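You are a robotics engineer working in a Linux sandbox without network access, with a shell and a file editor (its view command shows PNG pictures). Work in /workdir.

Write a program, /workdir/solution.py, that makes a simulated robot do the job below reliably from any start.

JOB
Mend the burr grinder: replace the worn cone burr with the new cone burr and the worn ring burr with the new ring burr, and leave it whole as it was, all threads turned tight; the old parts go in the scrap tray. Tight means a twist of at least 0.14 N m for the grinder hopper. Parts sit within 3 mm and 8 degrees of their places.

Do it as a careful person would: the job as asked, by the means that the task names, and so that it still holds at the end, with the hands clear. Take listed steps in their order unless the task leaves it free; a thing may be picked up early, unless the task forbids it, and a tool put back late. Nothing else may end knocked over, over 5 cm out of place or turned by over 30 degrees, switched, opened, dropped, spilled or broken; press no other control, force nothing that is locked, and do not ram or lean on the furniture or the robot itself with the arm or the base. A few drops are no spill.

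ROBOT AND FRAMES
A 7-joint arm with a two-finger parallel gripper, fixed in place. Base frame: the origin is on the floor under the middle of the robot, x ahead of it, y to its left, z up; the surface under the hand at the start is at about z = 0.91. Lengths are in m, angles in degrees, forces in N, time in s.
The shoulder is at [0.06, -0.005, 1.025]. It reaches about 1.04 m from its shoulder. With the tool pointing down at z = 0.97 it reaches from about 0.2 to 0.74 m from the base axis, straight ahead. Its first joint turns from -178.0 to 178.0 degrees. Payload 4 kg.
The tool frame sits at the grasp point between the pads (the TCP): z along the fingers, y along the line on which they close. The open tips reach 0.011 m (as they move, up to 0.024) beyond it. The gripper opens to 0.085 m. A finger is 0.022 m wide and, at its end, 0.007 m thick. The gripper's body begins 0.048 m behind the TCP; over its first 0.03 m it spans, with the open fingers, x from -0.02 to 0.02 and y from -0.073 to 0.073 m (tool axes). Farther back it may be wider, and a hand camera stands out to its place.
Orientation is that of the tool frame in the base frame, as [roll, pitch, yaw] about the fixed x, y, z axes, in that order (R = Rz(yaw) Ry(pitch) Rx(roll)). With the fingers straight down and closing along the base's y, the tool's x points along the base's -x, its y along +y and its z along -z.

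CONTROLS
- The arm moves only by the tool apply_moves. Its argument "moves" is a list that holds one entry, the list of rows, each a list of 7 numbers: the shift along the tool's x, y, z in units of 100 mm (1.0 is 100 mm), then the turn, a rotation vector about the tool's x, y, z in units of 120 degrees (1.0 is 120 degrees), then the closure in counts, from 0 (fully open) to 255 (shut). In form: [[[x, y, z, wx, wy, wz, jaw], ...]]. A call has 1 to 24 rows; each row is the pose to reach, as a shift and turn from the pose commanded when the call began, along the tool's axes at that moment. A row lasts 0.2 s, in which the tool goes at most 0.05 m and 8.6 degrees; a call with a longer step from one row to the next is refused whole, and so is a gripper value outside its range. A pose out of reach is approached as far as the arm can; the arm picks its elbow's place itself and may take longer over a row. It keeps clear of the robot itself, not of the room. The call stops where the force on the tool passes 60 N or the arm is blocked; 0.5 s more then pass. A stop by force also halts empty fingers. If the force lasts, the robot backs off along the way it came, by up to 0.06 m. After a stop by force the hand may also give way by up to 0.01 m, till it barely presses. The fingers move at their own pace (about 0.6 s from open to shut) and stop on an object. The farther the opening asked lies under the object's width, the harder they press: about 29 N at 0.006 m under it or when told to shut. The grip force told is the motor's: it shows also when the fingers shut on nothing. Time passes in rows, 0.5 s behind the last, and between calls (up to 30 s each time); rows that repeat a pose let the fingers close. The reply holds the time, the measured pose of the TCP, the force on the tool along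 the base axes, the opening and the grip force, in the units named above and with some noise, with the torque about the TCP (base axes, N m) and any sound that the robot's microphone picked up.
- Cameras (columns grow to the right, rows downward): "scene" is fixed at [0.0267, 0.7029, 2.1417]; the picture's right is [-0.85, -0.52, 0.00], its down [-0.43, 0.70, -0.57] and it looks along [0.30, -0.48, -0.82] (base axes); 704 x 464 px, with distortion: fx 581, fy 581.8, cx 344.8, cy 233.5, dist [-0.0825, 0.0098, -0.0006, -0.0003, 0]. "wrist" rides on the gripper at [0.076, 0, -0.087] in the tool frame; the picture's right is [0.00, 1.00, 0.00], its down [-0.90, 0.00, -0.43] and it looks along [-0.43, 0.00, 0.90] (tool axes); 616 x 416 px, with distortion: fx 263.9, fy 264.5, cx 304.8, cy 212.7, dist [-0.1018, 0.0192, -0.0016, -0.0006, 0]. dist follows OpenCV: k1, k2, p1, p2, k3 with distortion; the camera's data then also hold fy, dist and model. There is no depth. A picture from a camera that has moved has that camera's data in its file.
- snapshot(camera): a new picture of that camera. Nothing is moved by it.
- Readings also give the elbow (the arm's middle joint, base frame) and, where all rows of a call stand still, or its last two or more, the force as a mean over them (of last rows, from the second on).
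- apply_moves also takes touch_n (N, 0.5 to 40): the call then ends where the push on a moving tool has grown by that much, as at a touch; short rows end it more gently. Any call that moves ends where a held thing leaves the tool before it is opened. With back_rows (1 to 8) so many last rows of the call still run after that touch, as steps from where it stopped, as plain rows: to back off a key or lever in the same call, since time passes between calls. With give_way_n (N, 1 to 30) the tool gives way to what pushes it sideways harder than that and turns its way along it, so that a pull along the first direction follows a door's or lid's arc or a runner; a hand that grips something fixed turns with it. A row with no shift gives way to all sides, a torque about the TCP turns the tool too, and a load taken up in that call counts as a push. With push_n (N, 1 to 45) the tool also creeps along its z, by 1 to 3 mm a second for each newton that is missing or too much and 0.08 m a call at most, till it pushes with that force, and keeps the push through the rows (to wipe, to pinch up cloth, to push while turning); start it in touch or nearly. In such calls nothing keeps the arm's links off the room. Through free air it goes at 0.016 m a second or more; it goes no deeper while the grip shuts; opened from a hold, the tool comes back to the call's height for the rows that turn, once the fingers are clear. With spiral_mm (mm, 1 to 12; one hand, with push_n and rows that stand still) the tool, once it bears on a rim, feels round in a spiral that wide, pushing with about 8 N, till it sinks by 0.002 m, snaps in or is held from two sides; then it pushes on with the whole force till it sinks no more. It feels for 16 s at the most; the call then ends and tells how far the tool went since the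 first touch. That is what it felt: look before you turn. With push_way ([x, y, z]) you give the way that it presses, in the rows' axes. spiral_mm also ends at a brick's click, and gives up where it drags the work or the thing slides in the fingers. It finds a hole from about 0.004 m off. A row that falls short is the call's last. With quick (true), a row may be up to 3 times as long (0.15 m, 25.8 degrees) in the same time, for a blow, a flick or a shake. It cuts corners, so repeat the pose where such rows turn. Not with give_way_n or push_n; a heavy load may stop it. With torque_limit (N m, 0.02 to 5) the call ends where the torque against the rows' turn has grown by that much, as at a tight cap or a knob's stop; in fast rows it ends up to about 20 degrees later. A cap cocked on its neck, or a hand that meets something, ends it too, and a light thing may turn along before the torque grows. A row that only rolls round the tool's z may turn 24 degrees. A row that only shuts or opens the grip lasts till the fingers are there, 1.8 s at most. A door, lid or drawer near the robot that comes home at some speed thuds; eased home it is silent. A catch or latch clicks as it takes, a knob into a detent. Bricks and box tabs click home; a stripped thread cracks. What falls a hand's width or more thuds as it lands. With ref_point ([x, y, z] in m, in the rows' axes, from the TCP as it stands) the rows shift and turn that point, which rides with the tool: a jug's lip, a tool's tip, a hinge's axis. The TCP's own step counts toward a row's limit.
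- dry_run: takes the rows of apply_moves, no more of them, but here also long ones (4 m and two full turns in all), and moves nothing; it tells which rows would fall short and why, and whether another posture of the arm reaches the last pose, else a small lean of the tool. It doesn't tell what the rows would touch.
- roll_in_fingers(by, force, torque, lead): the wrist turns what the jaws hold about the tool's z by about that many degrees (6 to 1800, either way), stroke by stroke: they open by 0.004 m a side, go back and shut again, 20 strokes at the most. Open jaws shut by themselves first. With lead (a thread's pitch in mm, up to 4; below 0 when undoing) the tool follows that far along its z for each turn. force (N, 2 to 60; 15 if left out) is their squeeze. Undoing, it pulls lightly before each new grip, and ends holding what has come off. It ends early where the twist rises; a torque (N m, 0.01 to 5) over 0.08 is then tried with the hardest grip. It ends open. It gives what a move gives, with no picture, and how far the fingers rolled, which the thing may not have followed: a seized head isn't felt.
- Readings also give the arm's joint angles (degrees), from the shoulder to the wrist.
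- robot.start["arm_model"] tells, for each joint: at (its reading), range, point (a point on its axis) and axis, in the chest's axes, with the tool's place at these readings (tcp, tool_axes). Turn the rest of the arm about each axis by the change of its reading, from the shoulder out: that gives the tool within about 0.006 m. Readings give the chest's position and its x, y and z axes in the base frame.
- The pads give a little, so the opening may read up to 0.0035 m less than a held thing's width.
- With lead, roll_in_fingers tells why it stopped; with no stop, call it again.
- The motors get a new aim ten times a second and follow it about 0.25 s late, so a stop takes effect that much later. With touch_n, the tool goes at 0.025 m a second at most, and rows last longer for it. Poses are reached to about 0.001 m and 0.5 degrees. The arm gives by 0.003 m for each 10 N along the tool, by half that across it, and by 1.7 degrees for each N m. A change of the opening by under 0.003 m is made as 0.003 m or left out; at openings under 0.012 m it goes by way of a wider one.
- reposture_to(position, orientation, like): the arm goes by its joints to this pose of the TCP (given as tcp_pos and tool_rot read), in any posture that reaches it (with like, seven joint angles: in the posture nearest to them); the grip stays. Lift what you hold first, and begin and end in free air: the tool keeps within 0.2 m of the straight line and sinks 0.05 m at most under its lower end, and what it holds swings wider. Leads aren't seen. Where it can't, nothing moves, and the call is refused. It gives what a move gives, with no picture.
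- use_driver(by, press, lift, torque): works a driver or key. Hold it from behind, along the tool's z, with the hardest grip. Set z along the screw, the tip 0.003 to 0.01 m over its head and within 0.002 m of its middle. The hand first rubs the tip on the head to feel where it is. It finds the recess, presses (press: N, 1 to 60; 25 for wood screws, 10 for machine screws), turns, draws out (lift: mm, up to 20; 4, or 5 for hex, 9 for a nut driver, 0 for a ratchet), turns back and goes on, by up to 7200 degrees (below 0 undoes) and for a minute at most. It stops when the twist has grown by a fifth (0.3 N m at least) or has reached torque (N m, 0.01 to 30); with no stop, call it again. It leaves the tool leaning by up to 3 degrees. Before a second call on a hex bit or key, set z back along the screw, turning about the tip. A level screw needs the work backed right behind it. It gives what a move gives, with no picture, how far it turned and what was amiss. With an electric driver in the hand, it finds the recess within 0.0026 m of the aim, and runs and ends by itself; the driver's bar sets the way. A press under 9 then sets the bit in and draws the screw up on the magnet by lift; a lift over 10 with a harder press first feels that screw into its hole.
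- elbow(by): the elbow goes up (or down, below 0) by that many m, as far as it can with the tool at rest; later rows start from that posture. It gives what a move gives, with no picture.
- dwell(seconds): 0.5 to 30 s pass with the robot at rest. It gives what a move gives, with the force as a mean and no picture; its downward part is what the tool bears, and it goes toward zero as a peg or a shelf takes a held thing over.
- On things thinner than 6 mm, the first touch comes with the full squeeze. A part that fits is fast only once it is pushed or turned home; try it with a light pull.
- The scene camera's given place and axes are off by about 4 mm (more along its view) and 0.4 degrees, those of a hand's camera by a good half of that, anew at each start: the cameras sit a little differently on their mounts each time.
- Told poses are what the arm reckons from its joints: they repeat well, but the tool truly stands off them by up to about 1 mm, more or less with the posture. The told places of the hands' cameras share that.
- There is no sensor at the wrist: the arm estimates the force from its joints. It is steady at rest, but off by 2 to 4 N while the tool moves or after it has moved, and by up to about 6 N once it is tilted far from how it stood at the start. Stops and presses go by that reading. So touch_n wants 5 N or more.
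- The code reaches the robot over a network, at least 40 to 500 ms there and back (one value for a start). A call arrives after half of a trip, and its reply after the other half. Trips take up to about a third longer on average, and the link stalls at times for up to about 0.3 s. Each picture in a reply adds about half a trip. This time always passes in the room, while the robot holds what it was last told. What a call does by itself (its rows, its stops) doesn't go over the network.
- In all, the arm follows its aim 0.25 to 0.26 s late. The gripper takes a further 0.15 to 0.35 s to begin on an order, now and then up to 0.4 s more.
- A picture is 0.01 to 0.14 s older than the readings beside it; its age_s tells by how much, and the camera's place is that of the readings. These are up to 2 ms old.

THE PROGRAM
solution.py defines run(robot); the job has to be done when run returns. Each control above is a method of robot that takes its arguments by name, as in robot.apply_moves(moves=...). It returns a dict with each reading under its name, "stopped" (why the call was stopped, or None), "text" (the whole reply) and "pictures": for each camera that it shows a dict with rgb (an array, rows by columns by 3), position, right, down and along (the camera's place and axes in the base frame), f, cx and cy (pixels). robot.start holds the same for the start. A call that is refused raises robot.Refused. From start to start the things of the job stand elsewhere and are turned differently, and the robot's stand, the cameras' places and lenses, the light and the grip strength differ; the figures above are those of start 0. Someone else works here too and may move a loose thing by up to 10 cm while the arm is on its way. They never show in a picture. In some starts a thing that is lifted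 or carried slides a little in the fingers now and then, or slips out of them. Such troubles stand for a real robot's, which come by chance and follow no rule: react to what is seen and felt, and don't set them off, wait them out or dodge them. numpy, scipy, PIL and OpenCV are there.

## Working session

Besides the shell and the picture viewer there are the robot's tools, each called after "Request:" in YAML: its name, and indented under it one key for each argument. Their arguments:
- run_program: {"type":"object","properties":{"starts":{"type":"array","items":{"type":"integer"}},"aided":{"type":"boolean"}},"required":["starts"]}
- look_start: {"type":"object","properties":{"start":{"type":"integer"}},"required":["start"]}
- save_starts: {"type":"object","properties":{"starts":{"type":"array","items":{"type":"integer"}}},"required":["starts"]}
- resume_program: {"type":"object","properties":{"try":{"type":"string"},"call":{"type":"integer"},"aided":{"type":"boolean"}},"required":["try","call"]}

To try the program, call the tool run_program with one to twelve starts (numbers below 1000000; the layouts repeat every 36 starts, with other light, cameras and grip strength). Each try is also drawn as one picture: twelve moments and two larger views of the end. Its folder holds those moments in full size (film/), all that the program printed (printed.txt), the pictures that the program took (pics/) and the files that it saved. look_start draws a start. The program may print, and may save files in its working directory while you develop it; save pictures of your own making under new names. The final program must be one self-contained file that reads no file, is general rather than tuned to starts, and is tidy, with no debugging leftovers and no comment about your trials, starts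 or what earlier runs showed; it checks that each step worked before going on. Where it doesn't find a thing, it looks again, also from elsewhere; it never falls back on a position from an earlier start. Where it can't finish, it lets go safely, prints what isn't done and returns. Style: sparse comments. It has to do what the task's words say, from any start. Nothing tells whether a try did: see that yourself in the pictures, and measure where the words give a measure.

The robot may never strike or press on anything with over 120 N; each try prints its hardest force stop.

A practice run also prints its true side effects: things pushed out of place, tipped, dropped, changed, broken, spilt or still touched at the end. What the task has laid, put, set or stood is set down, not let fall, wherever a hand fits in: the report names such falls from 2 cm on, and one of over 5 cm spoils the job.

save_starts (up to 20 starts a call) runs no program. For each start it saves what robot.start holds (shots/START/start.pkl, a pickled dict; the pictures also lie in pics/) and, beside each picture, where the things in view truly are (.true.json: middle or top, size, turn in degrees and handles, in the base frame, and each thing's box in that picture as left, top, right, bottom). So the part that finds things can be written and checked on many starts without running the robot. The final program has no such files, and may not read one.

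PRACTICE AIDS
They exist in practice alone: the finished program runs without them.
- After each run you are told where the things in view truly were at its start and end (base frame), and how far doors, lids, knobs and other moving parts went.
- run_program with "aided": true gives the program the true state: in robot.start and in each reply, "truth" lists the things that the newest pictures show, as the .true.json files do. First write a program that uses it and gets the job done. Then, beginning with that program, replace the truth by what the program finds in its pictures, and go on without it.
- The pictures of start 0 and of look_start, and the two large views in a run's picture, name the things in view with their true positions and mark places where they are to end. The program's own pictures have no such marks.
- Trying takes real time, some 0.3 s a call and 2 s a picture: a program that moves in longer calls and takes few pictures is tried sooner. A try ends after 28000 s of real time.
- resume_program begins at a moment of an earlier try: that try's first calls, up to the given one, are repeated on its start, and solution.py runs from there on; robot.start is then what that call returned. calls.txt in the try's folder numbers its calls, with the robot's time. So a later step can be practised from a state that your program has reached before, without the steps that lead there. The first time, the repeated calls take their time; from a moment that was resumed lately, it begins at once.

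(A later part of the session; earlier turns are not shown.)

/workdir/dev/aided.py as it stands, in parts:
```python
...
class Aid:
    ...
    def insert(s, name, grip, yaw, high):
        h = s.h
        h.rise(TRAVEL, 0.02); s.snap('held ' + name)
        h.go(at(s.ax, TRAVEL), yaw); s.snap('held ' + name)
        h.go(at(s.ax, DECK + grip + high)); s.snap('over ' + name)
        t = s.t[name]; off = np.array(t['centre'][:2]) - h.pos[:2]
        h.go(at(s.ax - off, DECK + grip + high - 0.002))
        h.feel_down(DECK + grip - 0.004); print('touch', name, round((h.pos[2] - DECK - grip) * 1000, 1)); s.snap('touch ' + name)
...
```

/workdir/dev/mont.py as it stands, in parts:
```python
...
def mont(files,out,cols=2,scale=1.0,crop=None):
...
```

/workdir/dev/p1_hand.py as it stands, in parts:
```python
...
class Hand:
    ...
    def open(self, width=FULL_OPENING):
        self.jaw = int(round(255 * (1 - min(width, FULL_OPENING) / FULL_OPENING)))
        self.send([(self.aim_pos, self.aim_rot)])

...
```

```bash
cd /workdir; ls; ls runs; cat dev/p0_head.py dev/p1_hand.py
```

```text
dev
pics
runs
shots
solution.py
start0
summ.py
summ.txt
v
003_start0
004_start0
005_start0
006_start0
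007_start0
008_start0
009_start0
010_start0
011_start0
012_start1
013_start10
013_start13
013_start2
013_start20
013_start23
013_start32
013_start35
013_start5
013_start6
013_start7
013_start8
013_start9
"""Replace both burrs of the grinder, using the hand camera and touch."""
from itertools import combinations, product

import cv2
import numpy as np
from scipy.optimize import least_squares, minimize
from scipy.spatial.transform import Rotation

UP = np.array([0.0, 0.0, 1.0])
COUNTER = 0.910
DECK = COUNTER + 0.150
TRAVEL = DECK + 0.110

SHOULDER = np.array([0.06, 0.0, 1.025])
UPPER_ARM, FOREARM, WRIST = 0.4208, 0.3143, 0.3095
FULL_OPENING = 0.0851


class Failure(Exception):
    pass


def unit(degrees):
    a = np.radians(degrees)
    return np.array([np.cos(a), np.sin(a)])


def heading(v):
    return float(np.degrees(np.arctan2(v[1], v[0])))


def wrap(angle, period=360.0):
    return (angle + period / 2) % period - period / 2


def at(xy, z):
    return np.array([xy[0], xy[1], z])


def spin(rotvec):
    return Rotation.from_rotvec(rotvec).as_matrix()


def rotvec(matrix):
    return Rotation.from_matrix(matrix).as_rotvec()


def axes(yaw):
    """Columns: the direction yaw and the direction to its left."""
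    return np.column_stack([unit(yaw), unit(yaw + 90)])


# ---------------------------------------------------------------- the arm

def bearing(p):
    return heading(np.asarray(p)[:2] - SHOULDER[:2])


def needed_lean(p):
    """Least outward lean of the tool (radians) with which the arm reaches p."""
    lean = np.radians(np.arange(0, 60, 0.25))
    out = np.linalg.norm(p[:2] - SHOULDER[:2]) - WRIST * np.sin(lean)
    up = p[2] + WRIST * np.cos(lean) - SHOULDER[2]
    span = np.hypot(out, up)
    bend = np.arccos(np.clip((FOREARM**2 + span**2 - UPPER_ARM**2) / (2 * FOREARM * span), -1, 1))
    fits = (span < UPPER_ARM + FOREARM - 0.008) & (np.arctan2(up, out) - bend - lean < np.radians(25))
    return lean[np.argmax(fits)] if fits.any() else lean[-1]


def tool_axes(p, yaw):
    """Fingers down, as far as the reach allows; the hand camera looks toward yaw."""
    lean = spin(at(unit(bearing(p) - 90), 0) * needed_lean(p))
    return lean @ spin(UP * np.radians(yaw)) @ np.diag([-1.0, 1.0, -1.0])


def wrist_yaw(yaw, p):
    """The equivalent of yaw that lies within the last joint's range at p."""
    return bearing(p) + float(np.clip((yaw - bearing(p)) % 360, 8, 352))


class Hand:
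    """Moves the tool, and keeps track of the commanded pose that rows start from."""

    def __init__(self, robot):
        self.robot = robot
        self.now = robot.start
        self.jaw = 0
        self.resync()

    @property
    def pos(self):
        return np.array(self.now["tcp_pos"], float)

    @property
    def rot(self):
        return Rotation.from_euler("xyz", self.now["tool_rot"], degrees=True).as_matrix()

    @property
    def width(self):
        return self.now["grip_width"]

    @property
    def yaw(self):
        r = self.aim_rot
        seen = heading([r[1, 1] - r[0, 0], -r[0, 1] - r[1, 0]])
        guess = self.now["joint angles"][6] + 180 + bearing(self.pos)
        return guess + wrap(seen - guess)

    def resync(self):
        self.aim_pos, self.aim_rot, self.trust = self.pos, self.rot, 0

    def send(self, poses, **options):
        rows = [[*map(float, self.aim_rot.T @ (p - self.aim_pos) * 10),
                 *map(float, np.degrees(rotvec(self.aim_rot.T @ r)) / 120), self.jaw] for p, r in poses]
        self.now = self.robot.apply_moves(moves=[rows], **options)
        if self.now["stopped"]:
            self.aim_pos, self.aim_rot = min(poses, key=lambda pose: np.linalg.norm(pose[0] - self.pos)
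                                             + 0.1 * np.linalg.norm(rotvec(pose[1].T @ self.rot)))
            self.aim_pos = at(self.aim_pos, self.pos[2])
        else:
            self.aim_pos, self.aim_rot = poses[-1]
        shift, turn = self.pos - self.aim_pos, rotvec(self.rot @ self.aim_rot.T)
        if np.linalg.norm(shift) > 0.002 or np.linalg.norm(turn) > 0.02 or "push_n" in options:
            self.resync()
        elif not options:
            # Readings scatter about the commanded pose, so their running mean recovers it.
            self.trust = min(self.trust + 1, 6)
            self.aim_pos = self.aim_pos + shift / (self.trust + 1)
            self.aim_rot = spin(turn / (self.trust + 1)) @ self.aim_rot
        return self.now["stopped"]

    def go(self, p, yaw=None, step=0.035, turn=8.0, **options):
        """Straight move; returns why it stopped early, if it did."""
        p = np.asarray(p, float)
        p0, yaw0 = self.aim_pos, self.yaw
        yaw = wrist_yaw(yaw0 if yaw is None else yaw, p)
        slack = rotvec(self.aim_rot @ tool_axes(p0, yaw0).T)
        count = int(max(np.linalg.norm(p - p0) / step, abs(yaw - yaw0) / turn)) + 1
        while True:
            poses = [(p0 + s * (p - p0), spin(slack * (1 - s)) @ tool_axes(p0 + s * (p - p0), yaw0 + s * (yaw - yaw0)))
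                     for s in np.linspace(0, 1, count + 1)]
            if all(np.linalg.norm(rotvec(a[1].T @ b[1])) < np.radians(8.1) for a, b in zip(poses, poses[1:])):
                break
            count += 1 + count // 8
        for part in np.array_split(np.arange(1, count + 1), (count + 20) // 21):
            stopped = self.send([poses[k] for k in part], **options)
            if stopped:
                return stopped
        return None

    def rise(self, z, step=0.035):
        return self.go(at(self.aim_pos, z), step=step)

    def feel_down(self, z, force=6):
        """Lowers toward z; tells whether something was met."""
        return bool(self.go(at(self.aim_pos, z), step=0.002, touch_n=force))

    def open(self, width=FULL_OPENING):
        self.jaw = int(round(255 * (1 - min(width, FULL_OPENING) / FULL_OPENING)))
        self.send([(self.aim_pos, self.aim_rot)])

    def shut(self):
        self.open(0.0)
        return self.width

    def press(self, force, rows=3, turn=0.0, **options):
        steps = np.linspace(0, 1, rows + 1)[1:]
        return self.send([(self.aim_pos, spin(UP * np.radians(turn * s)) @ self.aim_rot) for s in steps],
                         push_n=force, **options)

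    def roll(self, **arguments):
        self.now = self.robot.roll_in_fingers(**arguments)
        self.resync()
        self.jaw = 255 if self.now["finger_force"] > 5 else int(round(255 * (1 - min(self.width / FULL_OPENING, 1))))
        return self.now["stopped"] or ""
```

```bash
cd /workdir; cat dev/aided.py; cat dev/mont.py; ls runs/013_start13 runs/013_start13/film; cat runs/013_start13/printed.txt | head -50; cat runs/013_start13/calls.txt | cut -c1-220 | tail -30
```

```text
import pickle
class Aid:
    def __init__(s, robot):
        s.robot = robot; s.h = Hand(robot); s.t = {}; s.log = []; s.upd(robot.start)
        s.log.append(dict(tag='start', pic=robot.start['pictures']['scene'], truth=robot.start['truth'], tcp=s.h.pos, rot=s.h.rot, width=s.h.width))
        send = s.h.send
        def wrapped(poses, **o):
            r = send(poses, **o)
            if r and 'changed by as much' not in r: print('!! STOP', s.h.now['clock'], r, s.h.now['tcp_pos'], s.h.width)
            for k in s.h.now:
                if 'sound' in k or 'hear' in k: print('!! SOUND', k, s.h.now[k])
            return r
        s.h.send = wrapped
    def upd(s, r):
        for t in r['truth']:
            if 'centre' in t and 'size' in t:
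                o = s.t.get(t['name'])
                if o and np.linalg.norm(np.subtract(o['centre'], t['centre'])) > 0.004 and t['name'] != getattr(s, 'held', None):
                    print('!! MOVED', r.get('clock'), t['name'], o['centre'], o['yaw'], '->', t['centre'], t['yaw'], t['tilt'])
                s.t[t['name']] = t
    def snap(s, tag, cam='wrist'):
        r = s.robot.snapshot(camera=cam); s.upd(r)
        s.log.append(dict(tag=tag, pic=r['pictures'][cam], truth=list(s.t.values()), tcp=s.h.pos, rot=s.h.rot, width=s.h.width))
        if getattr(s, 'held', None):
            t = s.t[s.held]
            print(tag, s.h.now['clock'], 'inhand', np.round(s.h.rot.T @ (np.array(t['centre']) - s.h.pos) * 1000, 1), 'yaw', round(wrap(t['yaw'] - s.h.yaw), 1), 'tilt', t['tilt'], 'w', s.h.width)
    def xy(s, n): return np.array(s.t[n]['centre'][:2])
    def G(s, f, l): return s.ax + axes(s.gyaw) @ [f, l]
    def around(s, xy, z, tag, rels=(45, 135, 225, 315)):
        rels = list(rels)
        if s.h.yaw - bearing(s.h.pos) > 180: rels = rels[::-1]
        for r in rels:
            s.h.go(at(xy, z), bearing(xy) + r); s.snap(tag)
    def best_yaw(s, xy):
        l = axes(s.gyaw).T @ (xy - s.ax)
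        away = l - np.clip(l, [-0.09, -0.06], [0.07, 0.06])
        if l[0] > 0.0: away = away / np.linalg.norm(away) + [-1, 0]
        want = heading(axes(s.gyaw) @ away) + 180
        rel = np.clip((want - bearing(xy)) % 360, 20, 340)
        return bearing(xy) + rel
    def free_spot(s, skip=None):
        best = None
        for f, l in product(np.arange(-0.2, 0.05, 0.01), np.arange(-0.25, 0.3, 0.01)):
            p = s.G(f, l)
            if not 0.24 < np.linalg.norm(p - SHOULDER[:2]) < 0.6: continue
            d = [np.linalg.norm(np.array([f, l]) - np.clip([f, l], [-0.09, -0.06], [0.07, 0.06])) - 0.04]
            for n, r in (('new cone burr', .03), ('new ring burr', .04), ('scrap tray', .08), ('spares pad', .07), ('grinder hopper', .05)):
                if n != skip and n in s.t: d.append(np.linalg.norm(p - s.xy(n)) - r)
            if best is None or min(d) > best[0]: best = (min(d), p)
        return best[1]
    def to_tray(s, name, side, grip):
        h = s.h
        h.rise(TRAVEL, 0.02); s.snap('held ' + name)
        h.go(at(s.xy('scrap tray'), TRAVEL), s.best_yaw(s.xy('scrap tray'))); s.snap('tray ' + name)
        p = s.xy('scrap tray') + side * 0.03 * unit(s.t['scrap tray']['yaw'])
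        h.go(at(p, 1.05)); s.snap('tray low ' + name)
        h.go(at(p, 0.914 + grip + 0.008)); h.feel_down(0.914 + grip - 0.005); w = h.width; h.open(w + 0.014); s.held = None; s.t.pop(name)
        h.rise(1.05); h.open(); s.snap('tray after'); h.rise(TRAVEL)
    def pick(s, name, grip, opening, yaw=None):
        h = s.h
        h.go(at(s.xy(name), TRAVEL)); s.around(s.xy(name), 1.105, 'local ' + name)
        for k in range(3):
            p = s.xy(name); y = s.best_yaw(p) if yaw is None else yaw
            h.go(at(p, 1.105), y); h.open(opening)
            h.go(at(p, 1.01), y); s.snap('near ' + name)
            if np.linalg.norm(p - s.xy(name)) < 0.002: break
            h.rise(1.105)
        h.go(at(p, s.t[name]['foot_top_z'][0] + grip + (0.003 if s.t[name]['tilt'] > 2 else 0)), step=0.015); s.snap('at ' + name)
        h.shut(); s.held = name; s.snap('gripped ' + name)
    def restand(s, name, grip, opening):
        h = s.h; p = s.free_spot(name)
        h.rise(TRAVEL); s.snap('held ' + name); h.go(at(p, TRAVEL), s.best_yaw(p)); h.go(at(p, COUNTER + grip + 0.015)); s.snap('held ' + name); h.feel_down(COUNTER + grip - 0.005)
        h.open(opening); s.snap('stood ' + name); s.held = None; h.rise(1.105); h.open(); s.snap('x'); h.rise(TRAVEL)
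    def insert(s, name, grip, yaw, high):
        h = s.h
        h.rise(TRAVEL, 0.02); s.snap('held ' + name)
        h.go(at(s.ax, TRAVEL), yaw); s.snap('held ' + name)
        h.go(at(s.ax, DECK + grip + high)); s.snap('over ' + name)
        t = s.t[name]; off = np.array(t['centre'][:2]) - h.pos[:2]
        h.go(at(s.ax - off, DECK + grip + high - 0.002))
        h.feel_down(DECK + grip - 0.004); print('touch', name, round((h.pos[2] - DECK - grip) * 1000, 1)); s.snap('touch ' + name)
    def run(s):
        h = s.h
        s.ax = s.xy('grinder hopper'); s.gyaw = s.t['burr grinder']['yaw'] + 90
        h.rise(TRAVEL + 0.01)
        s.around(h.aim_pos[:2], TRAVEL + 0.01, 'first'); s.snap('scene', 'scene')
        s.around(s.G(-0.08, -0.16), TRAVEL, 'survey', (60, 180, 300))
        s.around(s.G(-0.10, 0.19), TRAVEL, 'survey')
        s.around(s.G(0.03, 0.17), TRAVEL, 'survey', (60, 300))
        s.around(s.ax, TRAVEL, 'hopper')
        s.ax = s.xy('grinder hopper')
        h.go(at(s.ax, DECK + 0.05), bearing(s.ax) + 100)
        for k in range(3):
            r = h.roll(by=-720, lead=-4, force=25); print('undo', r, h.now['fingers rolled'], h.width, h.now['clock'])
            if 'come off' in r: break
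        s.held = 'grinder hopper'; s.snap('held hopper')
        h.rise(TRAVEL, 0.015); s.snap('held hopper'); grip = h.pos[2] - s.t[s.held]['foot_top_z'][0]
        p = s.free_spot(s.held); h.go(at(p, TRAVEL), s.best_yaw(p)); s.snap('held hopper'); h.go(at(p, COUNTER + grip + 0.012)); s.snap('held hopper'); h.feel_down(COUNTER + grip - 0.01); s.snap('set hopper')
        h.open(); s.held = None; h.rise(TRAVEL)
        h.go(at(s.ax, TRAVEL)); s.around(s.ax, DECK + 0.06, 'worn')
        s.ax = s.xy('worn ring burr')
        h.go(at(s.ax, DECK + 0.06), s.gyaw + 270); s.snap('worn'); h.open(0.064); h.rise(DECK + 0.034); h.shut(); s.held = 'worn ring burr'; s.snap('gripped worn ring')
        s.to_tray('worn ring burr', 1, 0.034)
        h.go(at(s.ax, TRAVEL), s.gyaw + 90); h.open(0.04); h.rise(DECK + 0.049); s.snap('at worn cone'); h.shut(); s.held = 'worn cone burr'; s.snap('gripped worn cone')
        s.to_tray('worn cone burr', -1, 0.049)
        h.go(at(s.ax, TRAVEL), s.gyaw + 90); h.rise(DECK + 0.06); s.snap('bare')
        h.rise(TRAVEL)
        n = 'new cone burr'; s.pick(n, 0.049, 0.05)
        if s.t[n]['tilt'] > 2: s.restand(n, 0.049, 0.05); s.pick(n, 0.049, 0.05)
        s.insert(n, 0.049, bearing(s.ax) + 200, 0.026)
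        for k in range(12):
            if h.pos[2] < DECK + 0.049 + 0.011: break
            h.press(5, turn=-6)
        h.press(8, rows=10); print('cone', k, round((h.pos[2] - DECK - 0.049) * 1000, 1)); s.snap('seated cone')
        h.open(0.035); s.held = None; h.rise(DECK + 0.07); h.open(); s.snap('after cone'); print(s.t[n]); h.rise(TRAVEL)
        n = 'new ring burr'; s.pick(n, 0.034, 0.07)
        if s.t[n]['tilt'] > 1: s.restand(n, 0.034, 0.07); s.pick(n, 0.034, 0.07)
        y = h.yaw + s.gyaw + 90 - s.t[n]['yaw']
        y = min((y, y + 180), key=lambda v: abs((v - bearing(s.ax)) % 360 - 180))
        s.insert(n, 0.034, y, 0.018)
        if h.pos[2] > DECK + 0.034 + 0.005:
            r = h.press(8, spiral_mm=3); print('spiral', h.now['text'].split('\n')[-2:], round((h.pos[2] - DECK - 0.034) * 1000, 1)); s.snap('spiral')
        h.open(0.06); s.held = None; h.rise(DECK + 0.07); h.open(); s.snap('after ring'); print(s.t[n]); h.rise(TRAVEL)
        n = 'grinder hopper'; s.pick(n, 0.052, 0.085)
        s.insert(n, 0.052, bearing(s.ax) + 270, 0.03)
        s.held = None; s.t.pop(n)
        for k in range(3):
            r = h.roll(by=720, lead=4, torque=0.3, force=25); print('do', r, h.now['fingers rolled'], h.pos[2], h.now['clock'])
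            if r: break
        h.open(); h.rise(TRAVEL); s.snap('end'); print(s.t[n], s.t['burr grinder'])

def run(robot):
    a = Aid(robot)
    try: a.run()
    finally: pickle.dump(a.log, open('log.pkl', 'wb'))
import sys,cv2,numpy as np,glob
def mont(files,out,cols=2,scale=1.0,crop=None):
    ims=[]
    for f in files:
        im=cv2.imread(f) if isinstance(f,str) else f
        if crop: im=im[crop[1]:crop[3],crop[0]:crop[2]]
        if scale!=1: im=cv2.resize(im,None,fx=scale,fy=scale,interpolation=cv2.INTER_CUBIC if scale>1 else cv2.INTER_AREA)
        ims.append(im)
    h=max(i.shape[0] for i in ims); w=max(i.shape[1] for i in ims)
    rows=(len(ims)+cols-1)//cols
    o=np.zeros((rows*h,cols*w,3),np.uint8)
    for k,i in enumerate(ims): o[k//cols*h:k//cols*h+i.shape[0],k%cols*w:k%cols*w+i.shape[1]]=i
    cv2.imwrite(out,o)
if __name__=='__main__':
    out=sys.argv[1]; cols=int(sys.argv[2]); sc=float(sys.argv[3]); crop=None if sys.argv[4]=='-' else list(map(int,sys.argv[4].split(',')))
    mont(sys.argv[5:],out,cols,sc,crop)
runs/013_start13:
calls.txt
film
film.png
log.pkl
pics
printed.txt
solution.py

runs/013_start13/film:
00_0s.png
01_12s.png
02_12s.png
03_26s.png
04_32s.png
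05_45s.png
06_53s.png
07_132s.png
08_180s.png
09_204s.png
10_215s.png
11_232s.png
undo it turns too hard, or the strokes slip, at about 1.07 N m -630.0 0.072 132.2
undo it turns too hard, or the strokes slip, at about 1.17 N m -242.0 0.0741 180.0
undo it turns too hard, or the strokes slip, at about 1.17 N m -23.0 0.0728 192.9
held hopper 192.9 inhand [ 3.3  0.4 17.9] yaw -62.8 tilt 0 w 0.0728
held hopper 194.4 inhand [ 3.3 -0.  65.1] yaw -62.9 tilt 0 w 0.0728
held hopper 199.3 inhand [-262.   -21.4   66. ] yaw 103.9 tilt 0 w 0.0728
held hopper 200.9 inhand [-261.4  -20.6  -78.8] yaw 104.0 tilt 0 w 0.0728
set hopper 203.8 inhand [-261.6  -20.  -100.7] yaw 104.0 tilt 0 w 0.0728
gripped worn ring 227.5 inhand [-1.6  0.6 33.2] yaw -0.0 tilt 0 w 0.0676
!! STOP 228.7 stopped in row 4: the held thing left the tool; the commanded pose is now the measured one [0.4996, 0.0003, 1.1445] 0.058
held worn ring burr 228.7 inhand [-0.6  0.6 71.5] yaw -0.0 tilt 0 w 0.058
Traceback (most recent call last):
  File "solution.py", line 311, in run
    try: a.run()
         ~~~~~^^
  File "solution.py", line 280, in run
    s.to_tray('worn ring burr', 1, 0.034)
    ~~~~~~~~~^^^^^^^^^^^^^^^^^^^^^^^^^^^^
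  File "solution.py", line 231, in to_tray
    h.go(at(s.xy('scrap tray'), TRAVEL), s.best_yaw(s.xy('scrap tray'))); s.snap('tray ' + name)
    ~~~~^^^^^^^^^^^^^^^^^^^^^^^^^^^^^^^^^^^^^^^^^^^^^^^^^^^^^^^^^^^^^^^^
  File "solution.py", line 146, in go
    stopped = self.send([poses[k] for k in part], **options)
  File "solution.py", line 185, in wrapped
    r = send(poses, **o)
  File "solution.py", line 115, in send
    self.now = self.robot.apply_moves(moves=[rows], **options)
               ~~~~~~~~~~~~~~~~~~~~~~^^^^^^^^^^^^^^^^^^^^^^^^^
Refused: row 1 steps farther than a row can; nothing moved
41 192.9 s roll_in_fingers
42 193.0 s snapshot
43 194.4 s apply_moves
44 194.4 s snapshot
45 199.3 s apply_moves
46 199.3 s snapshot
47 200.9 s apply_moves
48 201.0 s snapshot
49 203.8 s apply_moves
50 203.9 s snapshot
51 205.1 s apply_moves
52 207.4 s apply_moves
53 210.3 s apply_moves
54 212.1 s apply_moves
55 212.1 s snapshot
56 215.1 s apply_moves
57 215.2 s snapshot
58 218.2 s apply_moves
59 218.3 s snapshot
60 221.3 s apply_moves
61 221.3 s snapshot
62 223.2 s apply_moves
63 223.2 s snapshot
64 224.6 s apply_moves
65 226.3 s apply_moves
66 227.5 s apply_moves
67 227.6 s snapshot
68 228.7 s apply_moves
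69 228.8 s snapshot
70 231.8 s apply_moves
```

View /workdir/runs/013_start13/film.png

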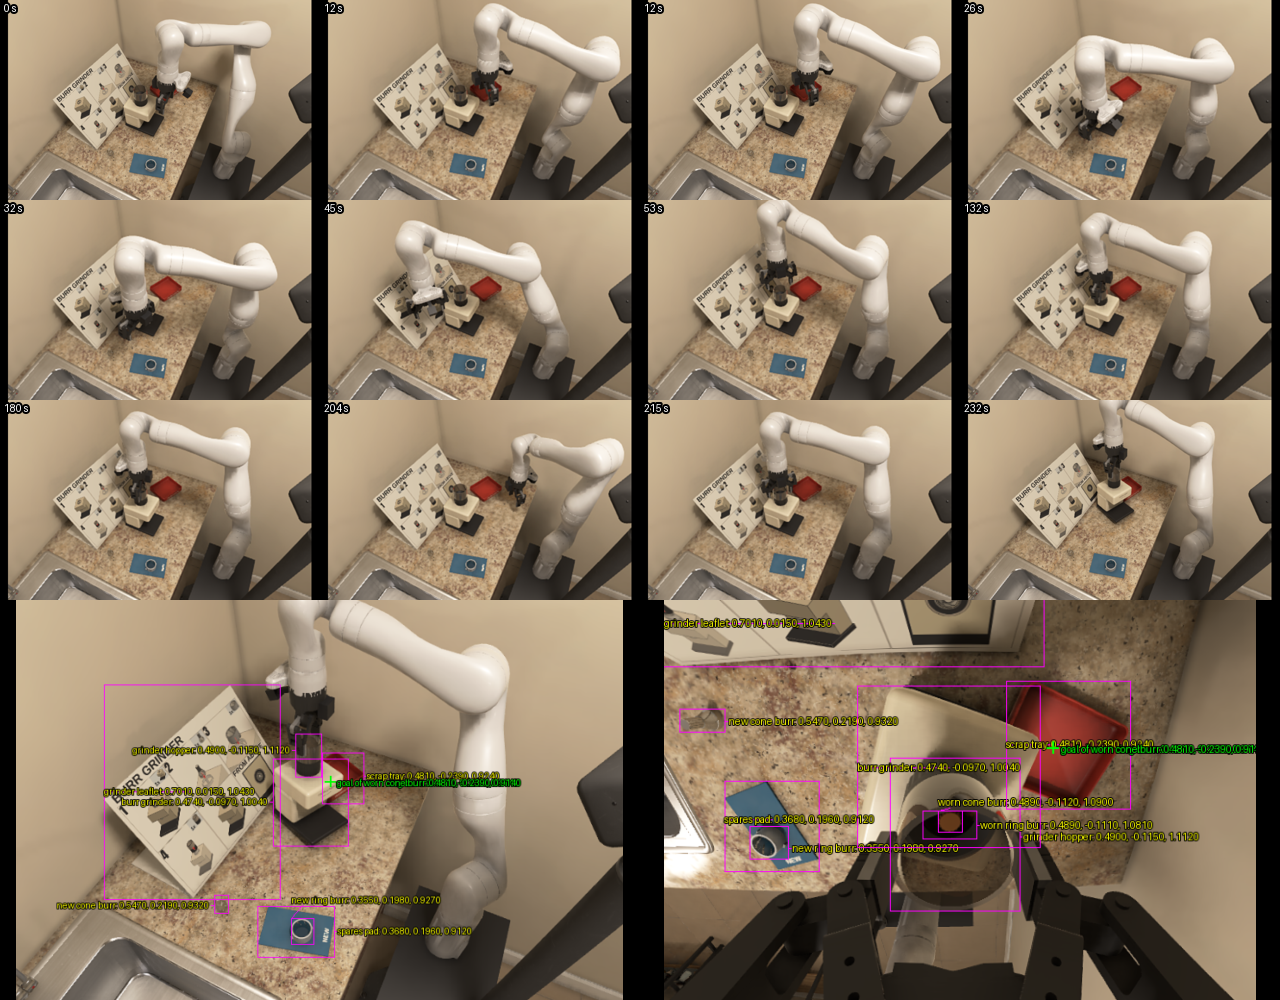

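```bash
cd /workdir; cat > dev/show.py <<'E'
import pickle,sys,numpy as np
L=pickle.load(open(sys.argv[1],'rb'))
name=sys.argv[2:] 
for i,e in enumerate(L):
    s=''
    for t in e['truth']:
        if any(n in t['name'] for n in name): s+=f" | {t['name']} {t['centre']} y{t['yaw']} t{t['tilt']}"
    print(i,e['tag'],np.round(e['tcp'],4),e['width'],s)
E
python dev/show.py runs/013_start13/log.pkl hopper "burr grinder" | sed -n 1,30p
```

```text
0 start [0.3727 0.0139 1.1291] 0.0853  | grinder hopper [0.5, 0.0, 1.099] y-90.0 t0 | burr grinder [0.488, 0.0, 0.994] y-90.0 t0
1 first [0.3726 0.0139 1.1793] 0.0853  | grinder hopper [0.5, 0.0, 1.099] y-90.0 t0 | burr grinder [0.488, 0.0, 0.994] y-90.0 t0
2 first [0.3725 0.0134 1.1804] 0.0853  | grinder hopper [0.5, 0.0, 1.099] y-90.0 t0 | burr grinder [0.488, 0.0, 0.994] y-90.0 t0
3 first [0.3728 0.0141 1.1803] 0.0853  | grinder hopper [0.5, 0.0, 1.099] y-90.0 t0 | burr grinder [0.488, 0.0, 0.994] y-90.0 t0
4 first [0.3727 0.0134 1.1797] 0.0853  | grinder hopper [0.5, 0.0, 1.099] y-90.0 t0 | burr grinder [0.488, 0.0, 0.994] y-90.0 t0
5 scene [0.3727 0.0134 1.1797] 0.0853  | grinder hopper [0.5, 0.0, 1.099] y-90.0 t0 | burr grinder [0.488, 0.0, 0.994] y-90.0 t0
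6 survey [ 0.4196 -0.1598  1.1699] 0.0853  | grinder hopper [0.5, 0.0, 1.099] y-90.0 t0 | burr grinder [0.488, 0.0, 0.994] y-90.0 t0
7 survey [ 0.4199 -0.1589  1.1698] 0.0853  | grinder hopper [0.5, 0.0, 1.099] y-90.0 t0 | burr grinder [0.488, 0.0, 0.994] y-90.0 t0
8 survey [ 0.4197 -0.1593  1.1701] 0.0853  | grinder hopper [0.5, 0.0, 1.099] y-90.0 t0 | burr grinder [0.488, 0.0, 0.994] y-90.0 t0
9 survey [0.4003 0.1888 1.17  ] 0.0853  | grinder hopper [0.5, 0.0, 1.099] y-90.0 t0 | burr grinder [0.488, 0.0, 0.994] y-90.0 t0
10 survey [0.4    0.1899 1.1703] 0.0853  | grinder hopper [0.5, 0.0, 1.099] y-90.0 t0 | burr grinder [0.488, 0.0, 0.994] y-90.0 t0
11 survey [0.4002 0.1897 1.1704] 0.0853  | grinder hopper [0.5, 0.0, 1.099] y-90.0 t0 | burr grinder [0.488, 0.0, 0.994] y-90.0 t0
12 survey [0.4001 0.1899 1.1703] 0.0853  | grinder hopper [0.5, 0.0, 1.099] y-90.0 t0 | burr grinder [0.488, 0.0, 0.994] y-90.0 t0
13 survey [0.53   0.1704 1.1703] 0.0853  | grinder hopper [0.5, 0.0, 1.099] y-90.0 t0 | burr grinder [0.488, 0.0, 0.994] y-90.0 t0
14 survey [0.5298 0.1698 1.1702] 0.0853  | grinder hopper [0.5, 0.0, 1.099] y-90.0 t0 | burr grinder [0.488, 0.0, 0.994] y-90.0 t0
15 hopper [4.9930e-01 2.0000e-04 1.1706e+00] 0.0853  | grinder hopper [0.5, 0.0, 1.099] y-90.0 t0 | burr grinder [0.488, 0.0, 0.994] y-90.0 t0
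16 hopper [5.0020e-01 8.0000e-04 1.1697e+00] 0.0853  | grinder hopper [0.5, 0.0, 1.099] y-90.0 t0 | burr grinder [0.488, 0.0, 0.994] y-90.0 t0
17 hopper [ 0.5003 -0.      1.1704] 0.0853  | grinder hopper [0.5, 0.0, 1.099] y-90.0 t0 | burr grinder [0.488, 0.0, 0.994] y-90.0 t0
18 hopper [5.0000e-01 5.0000e-04 1.1699e+00] 0.0853  | grinder hopper [0.5, 0.0, 1.099] y-90.0 t0 | burr grinder [0.488, 0.0, 0.994] y-90.0 t0
19 held hopper [ 0.4971 -0.0013  1.1229] 0.0728  | grinder hopper [0.5, 0.0, 1.105] y149.0 t0 | burr grinder [0.487, 0.0, 0.994] y-90.0 t0
20 held hopper [ 0.4972 -0.0019  1.1701] 0.0728  | grinder hopper [0.5, 0.0, 1.105] y149.0 t0 | burr grinder [0.487, 0.0, 0.994] y-90.0 t0
21 held hopper [ 0.2999 -0.1709  1.17  ] 0.0728  | grinder hopper [0.5, 0.0, 1.105] y149.0 t0 | burr grinder [0.487, 0.0, 0.994] y-90.0 t0
22 held hopper [ 0.3003 -0.1697  1.0258] 0.0728  | grinder hopper [0.5, 0.0, 1.105] y149.0 t0 | burr grinder [0.487, 0.0, 0.994] y-90.0 t0
23 set hopper [ 0.3007 -0.1704  1.0038] 0.0728  | grinder hopper [0.5, 0.0, 1.105] y149.0 t0 | burr grinder [0.487, 0.0, 0.994] y-90.0 t0
24 worn [5.0030e-01 9.0000e-04 1.1194e+00] 0.0853  | grinder hopper [0.5, 0.0, 1.105] y149.0 t0 | burr grinder [0.487, 0.0, 0.994] y-90.0 t0
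25 worn [5.0070e-01 6.0000e-04 1.1197e+00] 0.0853  | grinder hopper [0.5, 0.0, 1.105] y149.0 t0 | burr grinder [0.487, 0.0, 0.994] y-90.0 t0
26 worn [4.9980e-01 2.0000e-04 1.1199e+00] 0.0853  | grinder hopper [0.5, 0.0, 1.105] y149.0 t0 | burr grinder [0.487, 0.0, 0.994] y-90.0 t0
27 worn [4.9970e-01 3.0000e-04 1.1197e+00] 0.0853  | grinder hopper [0.5, 0.0, 1.105] y149.0 t0 | burr grinder [0.487, 0.0, 0.994] y-90.0 t0
28 worn [5.0010e-01 8.0000e-04 1.1197e+00] 0.0853  | grinder hopper [0.5, 0.0, 1.105] y149.0 t0 | burr grinder [0.487, 0.0, 0.994] y-90.0 t0
29 gripped worn ring [0.4993 0.0017 1.1062] 0.0676  | grinder hopper [0.5, 0.0, 1.105] y149.0 t0 | burr grinder [0.487, 0.0, 0.994] y-90.0 t0
```

```bash
cd /workdir; python - <<'E'
import pickle,cv2,sys
sys.path.insert(0,'dev')
from mont import mont
L=pickle.load(open('runs/013_start13/log.pkl','rb'))
ims=[L[i]['pic']['rgb'][:,:,::-1].copy() for i in (16,19,20,24,29,30)]
mont(ims,'v/a.png',3,0.8)
for i in (0,19,29,30):
    for t in L[i]['truth']:
        if 'hopper' in t['name'] or 'worn' in t['name']: print(i,t)
E
grep -n "roll" runs/013_start*/calls.txt | head -40; grep -h undo runs/013_start*/printed.txt
```

```text
0 {'name': 'grinder hopper', 'centre': [0.5, 0.0, 1.099], 'size': [0.059, 0.059, 0.078], 'yaw': -90.0, 'tilt': 0, 'foot_top_z': [1.06, 1.138]}
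19 {'name': 'grinder hopper', 'centre': [0.5, 0.0, 1.105], 'size': [0.059, 0.059, 0.078], 'yaw': 149.0, 'tilt': 0, 'foot_top_z': [1.066, 1.144]}
19 {'name': 'worn cone burr', 'centre': [0.5, 0.0, 1.082], 'size': [0.024, 0.028, 0.044], 'yaw': -90.0, 'tilt': 0, 'foot_top_z': [1.06, 1.104]}
19 {'name': 'worn ring burr', 'centre': [0.5, 0.0, 1.073], 'size': [0.051, 0.044, 0.026], 'yaw': -90.0, 'tilt': 0, 'foot_top_z': [1.06, 1.086]}
29 {'name': 'grinder hopper', 'centre': [0.5, 0.0, 1.105], 'size': [0.059, 0.059, 0.078], 'yaw': 149.0, 'tilt': 0, 'foot_top_z': [1.066, 1.144]}
29 {'name': 'worn cone burr', 'centre': [0.5, 0.0, 1.082], 'size': [0.024, 0.028, 0.044], 'yaw': -90.0, 'tilt': 0, 'foot_top_z': [1.06, 1.104]}
29 {'name': 'worn ring burr', 'centre': [0.5, 0.0, 1.073], 'size': [0.051, 0.044, 0.026], 'yaw': -90.0, 'tilt': 0, 'foot_top_z': [1.06, 1.086]}
30 {'name': 'grinder hopper', 'centre': [0.5, 0.0, 1.105], 'size': [0.059, 0.059, 0.078], 'yaw': 146.0, 'tilt': 0, 'foot_top_z': [1.066, 1.144]}
30 {'name': 'worn cone burr', 'centre': [0.5, 0.0, 1.082], 'size': [0.024, 0.028, 0.044], 'yaw': -90.0, 'tilt': 0, 'foot_top_z': [1.06, 1.104]}
30 {'name': 'worn ring burr', 'centre': [0.5, 0.0, 1.073], 'size': [0.051, 0.044, 0.026], 'yaw': -90.0, 'tilt': 0, 'foot_top_z': [1.06, 1.086]}
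runs/013_start10/calls.txt:39:39 101.3 s roll_in_fingers
runs/013_start10/calls.txt:196:196 347.3 s roll_in_fingers
runs/013_start13/calls.txt:39:39 132.2 s roll_in_fingers
runs/013_start13/calls.txt:40:40 180.0 s roll_in_fingers
runs/013_start13/calls.txt:41:41 192.9 s roll_in_fingers
runs/013_start2/calls.txt:40:40 113.5 s roll_in_fingers
runs/013_start2/calls.txt:201:201 407.9 s roll_in_fingers
runs/013_start20/calls.txt:39:39 104.2 s roll_in_fingers
runs/013_start20/calls.txt:205:205 358.1 s roll_in_fingers
runs/013_start23/calls.txt:40:40 120.8 s roll_in_fingers
runs/013_start23/calls.txt:202:202 420.6 s roll_in_fingers
runs/013_start35/calls.txt:40:40 121.9 s roll_in_fingers
runs/013_start35/calls.txt:230:230 461.6 s roll_in_fingers
runs/013_start5/calls.txt:39:39 107.3 s roll_in_fingers
runs/013_start5/calls.txt:195:195 375.4 s roll_in_fingers
runs/013_start6/calls.txt:39:39 114.5 s roll_in_fingers
runs/013_start6/calls.txt:209:209 363.6 s roll_in_fingers
runs/013_start7/calls.txt:40:40 128.0 s roll_in_fingers
runs/013_start7/calls.txt:229:229 517.4 s roll_in_fingers
runs/013_start8/calls.txt:42:42 125.7 s roll_in_fingers
runs/013_start8/calls.txt:202:202 408.3 s roll_in_fingers
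runs/013_start9/calls.txt:41:41 117.5 s roll_in_fingers
runs/013_start9/calls.txt:200:200 327.3 s roll_in_fingers
undo it has come off its thread and is still held -610.0 0.0593 101.3
undo it turns too hard, or the strokes slip, at about 1.07 N m -630.0 0.072 132.2
undo it turns too hard, or the strokes slip, at about 1.17 N m -242.0 0.0741 180.0
undo it turns too hard, or the strokes slip, at about 1.17 N m -23.0 0.0728 192.9
undo it has come off its thread and is still held -650.0 0.0592 113.5
undo it has come off its thread and is still held -610.0 0.0591 104.2
undo it has come off its thread and is still held -650.0 0.0592 120.8
undo it has come off its thread and is still held -610.0 0.0588 121.9
undo it has come off its thread and is still held -600.0 0.0589 107.3
undo it has come off its thread and is still held -720.0 0.0592 114.5
undo it has come off its thread and is still held -650.0 0.0592 128.0
undo it has come off its thread and is still held -590.0 0.058 125.7
undo it has come off its thread and is still held -640.0 0.0592 117.5
```

View /workdir/v/a.png

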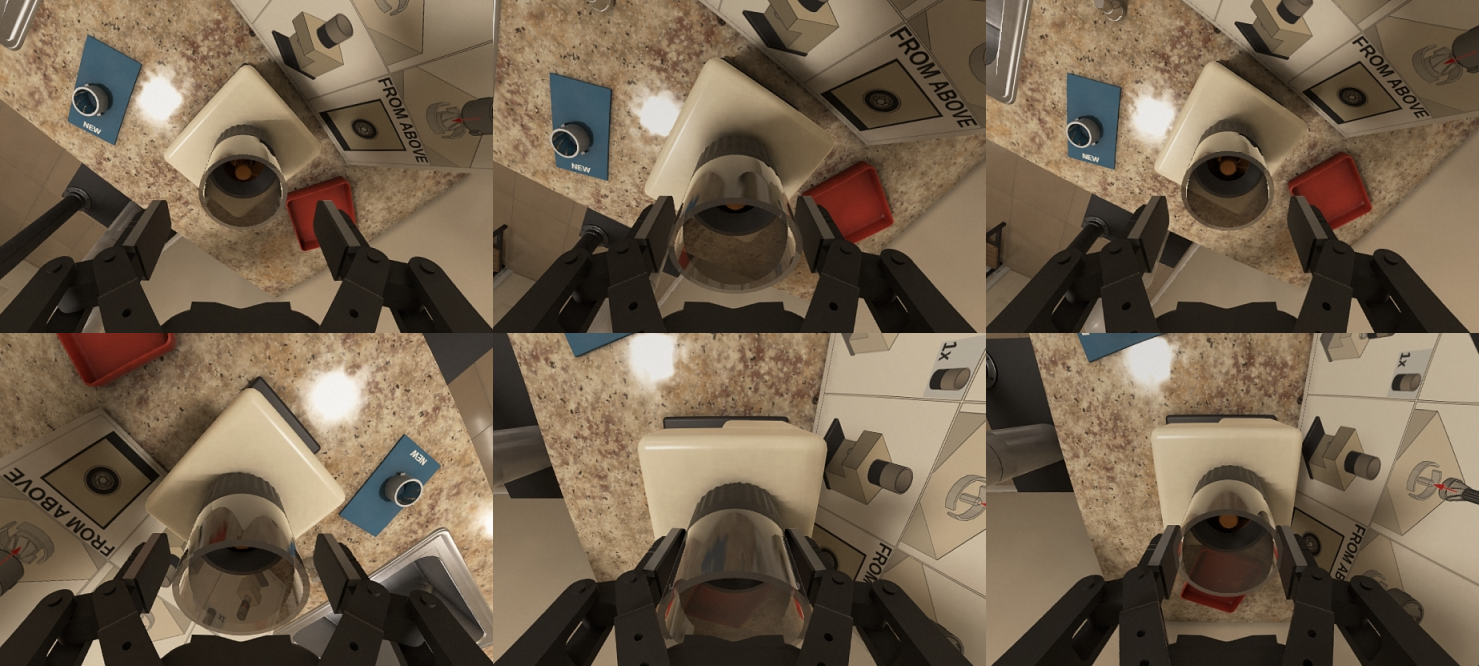

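```bash
cd /workdir; python - <<'E'
import pickle,glob,numpy as np
for f in sorted(glob.glob('runs/01[23]*/log.pkl')):
    L=pickle.load(open(f,'rb'))
    T=lambda e,n:[t for t in e['truth'] if t['name']==n][0]
    i=[k for k,e in enumerate(L) if e['tag']=='held hopper']
    if not i: continue
    e=L[i[0]]; a=T(L[i[0]-1],'grinder hopper'); b=T(e,'grinder hopper')
    print(f[5:-8],'tcp-ax',np.round((e['tcp']-[*a['centre'][:2],1.11])*1000,1),'hop',np.round((np.array(b['centre'])-a['centre'])*1000),'turn',(b['yaw']-a['yaw'])%360+360,b['tilt'],e['width'],'ax',a['centre'][:2], 'prev', np.round((L[i[0]-1]['tcp'][:2]-a['centre'][:2])*1000,1))
E
sed -n 30,42p runs/013_start13/calls.txt
```

```text
012_start1 tcp-ax [-0.3  0.  11.3] hop [ 0.  0. 12.] turn 650.0 0 0.0581 ax [0.45, 0.0] prev [ 0.  -0.2]
013_start10 tcp-ax [-0.2  0.4 10.8] hop [ 0.  0. 11.] turn 610.0 0 0.0593 ax [0.55, 0.1] prev [0.  0.4]
013_start13 tcp-ax [-2.9 -1.3 12.9] hop [0. 0. 6.] turn 599.0 0 0.0728 ax [0.5, 0.0] prev [0.  0.5]
013_start2 tcp-ax [-0.9 -0.1 12.8] hop [-1.  0. 12.] turn 650.0 0 0.0592 ax [0.45, 0.1] prev [-0.1  0.2]
013_start20 tcp-ax [ 1.1 -0.5 11.6] hop [ 0.  0. 11.] turn 610.0 0 0.0591 ax [0.6, 0.1] prev [0.2 0.5]
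013_start23 tcp-ax [ 0.7  0.2 12.4] hop [ 0.  0. 12.] turn 649.0 0 0.0592 ax [0.45, -0.05] prev [0.1 0. ]
013_start35 tcp-ax [ 0.2  1.3 11.5] hop [ 0.  1. 11.] turn 610.0 0 0.0588 ax [0.389, -0.389] prev [0.3 0.1]
013_start5 tcp-ax [ 0.2  0.5 11.7] hop [ 0.  0. 11.] turn 600.0 0 0.0589 ax [0.6, 0.05] prev [ 0.4 -0.2]
013_start6 tcp-ax [ 0.2 -0.2 12.7] hop [ 1.  0. 11.] turn 719.0 0 0.0592 ax [0.318, 0.46] prev [0.  0.2]
013_start7 tcp-ax [-0.1 -0.2 12.5] hop [ 0.  0. 12.] turn 650.0 0 0.0592 ax [0.45, 0.1] prev [0.1 0. ]
013_start8 tcp-ax [-1.1  0.8 11. ] hop [-1.  1. 11.] turn 590.0 0 0.058 ax [0.354, -0.283] prev [ 0.2 -0.3]
013_start9 tcp-ax [-0.2  0.7 11.7] hop [ 0.  0. 12.] turn 639.0 0 0.0592 ax [0.283, -0.354] prev [0.5 0.1]
30 46.7 s apply_moves
31 46.7 s snapshot
32 49.7 s apply_moves
33 49.8 s snapshot
34 53.0 s apply_moves
35 53.0 s snapshot
36 56.0 s apply_moves
37 56.1 s snapshot
38 58.1 s apply_moves
39 132.2 s roll_in_fingers
40 180.0 s roll_in_fingers
41 192.9 s roll_in_fingers
42 193.0 s snapshot
```

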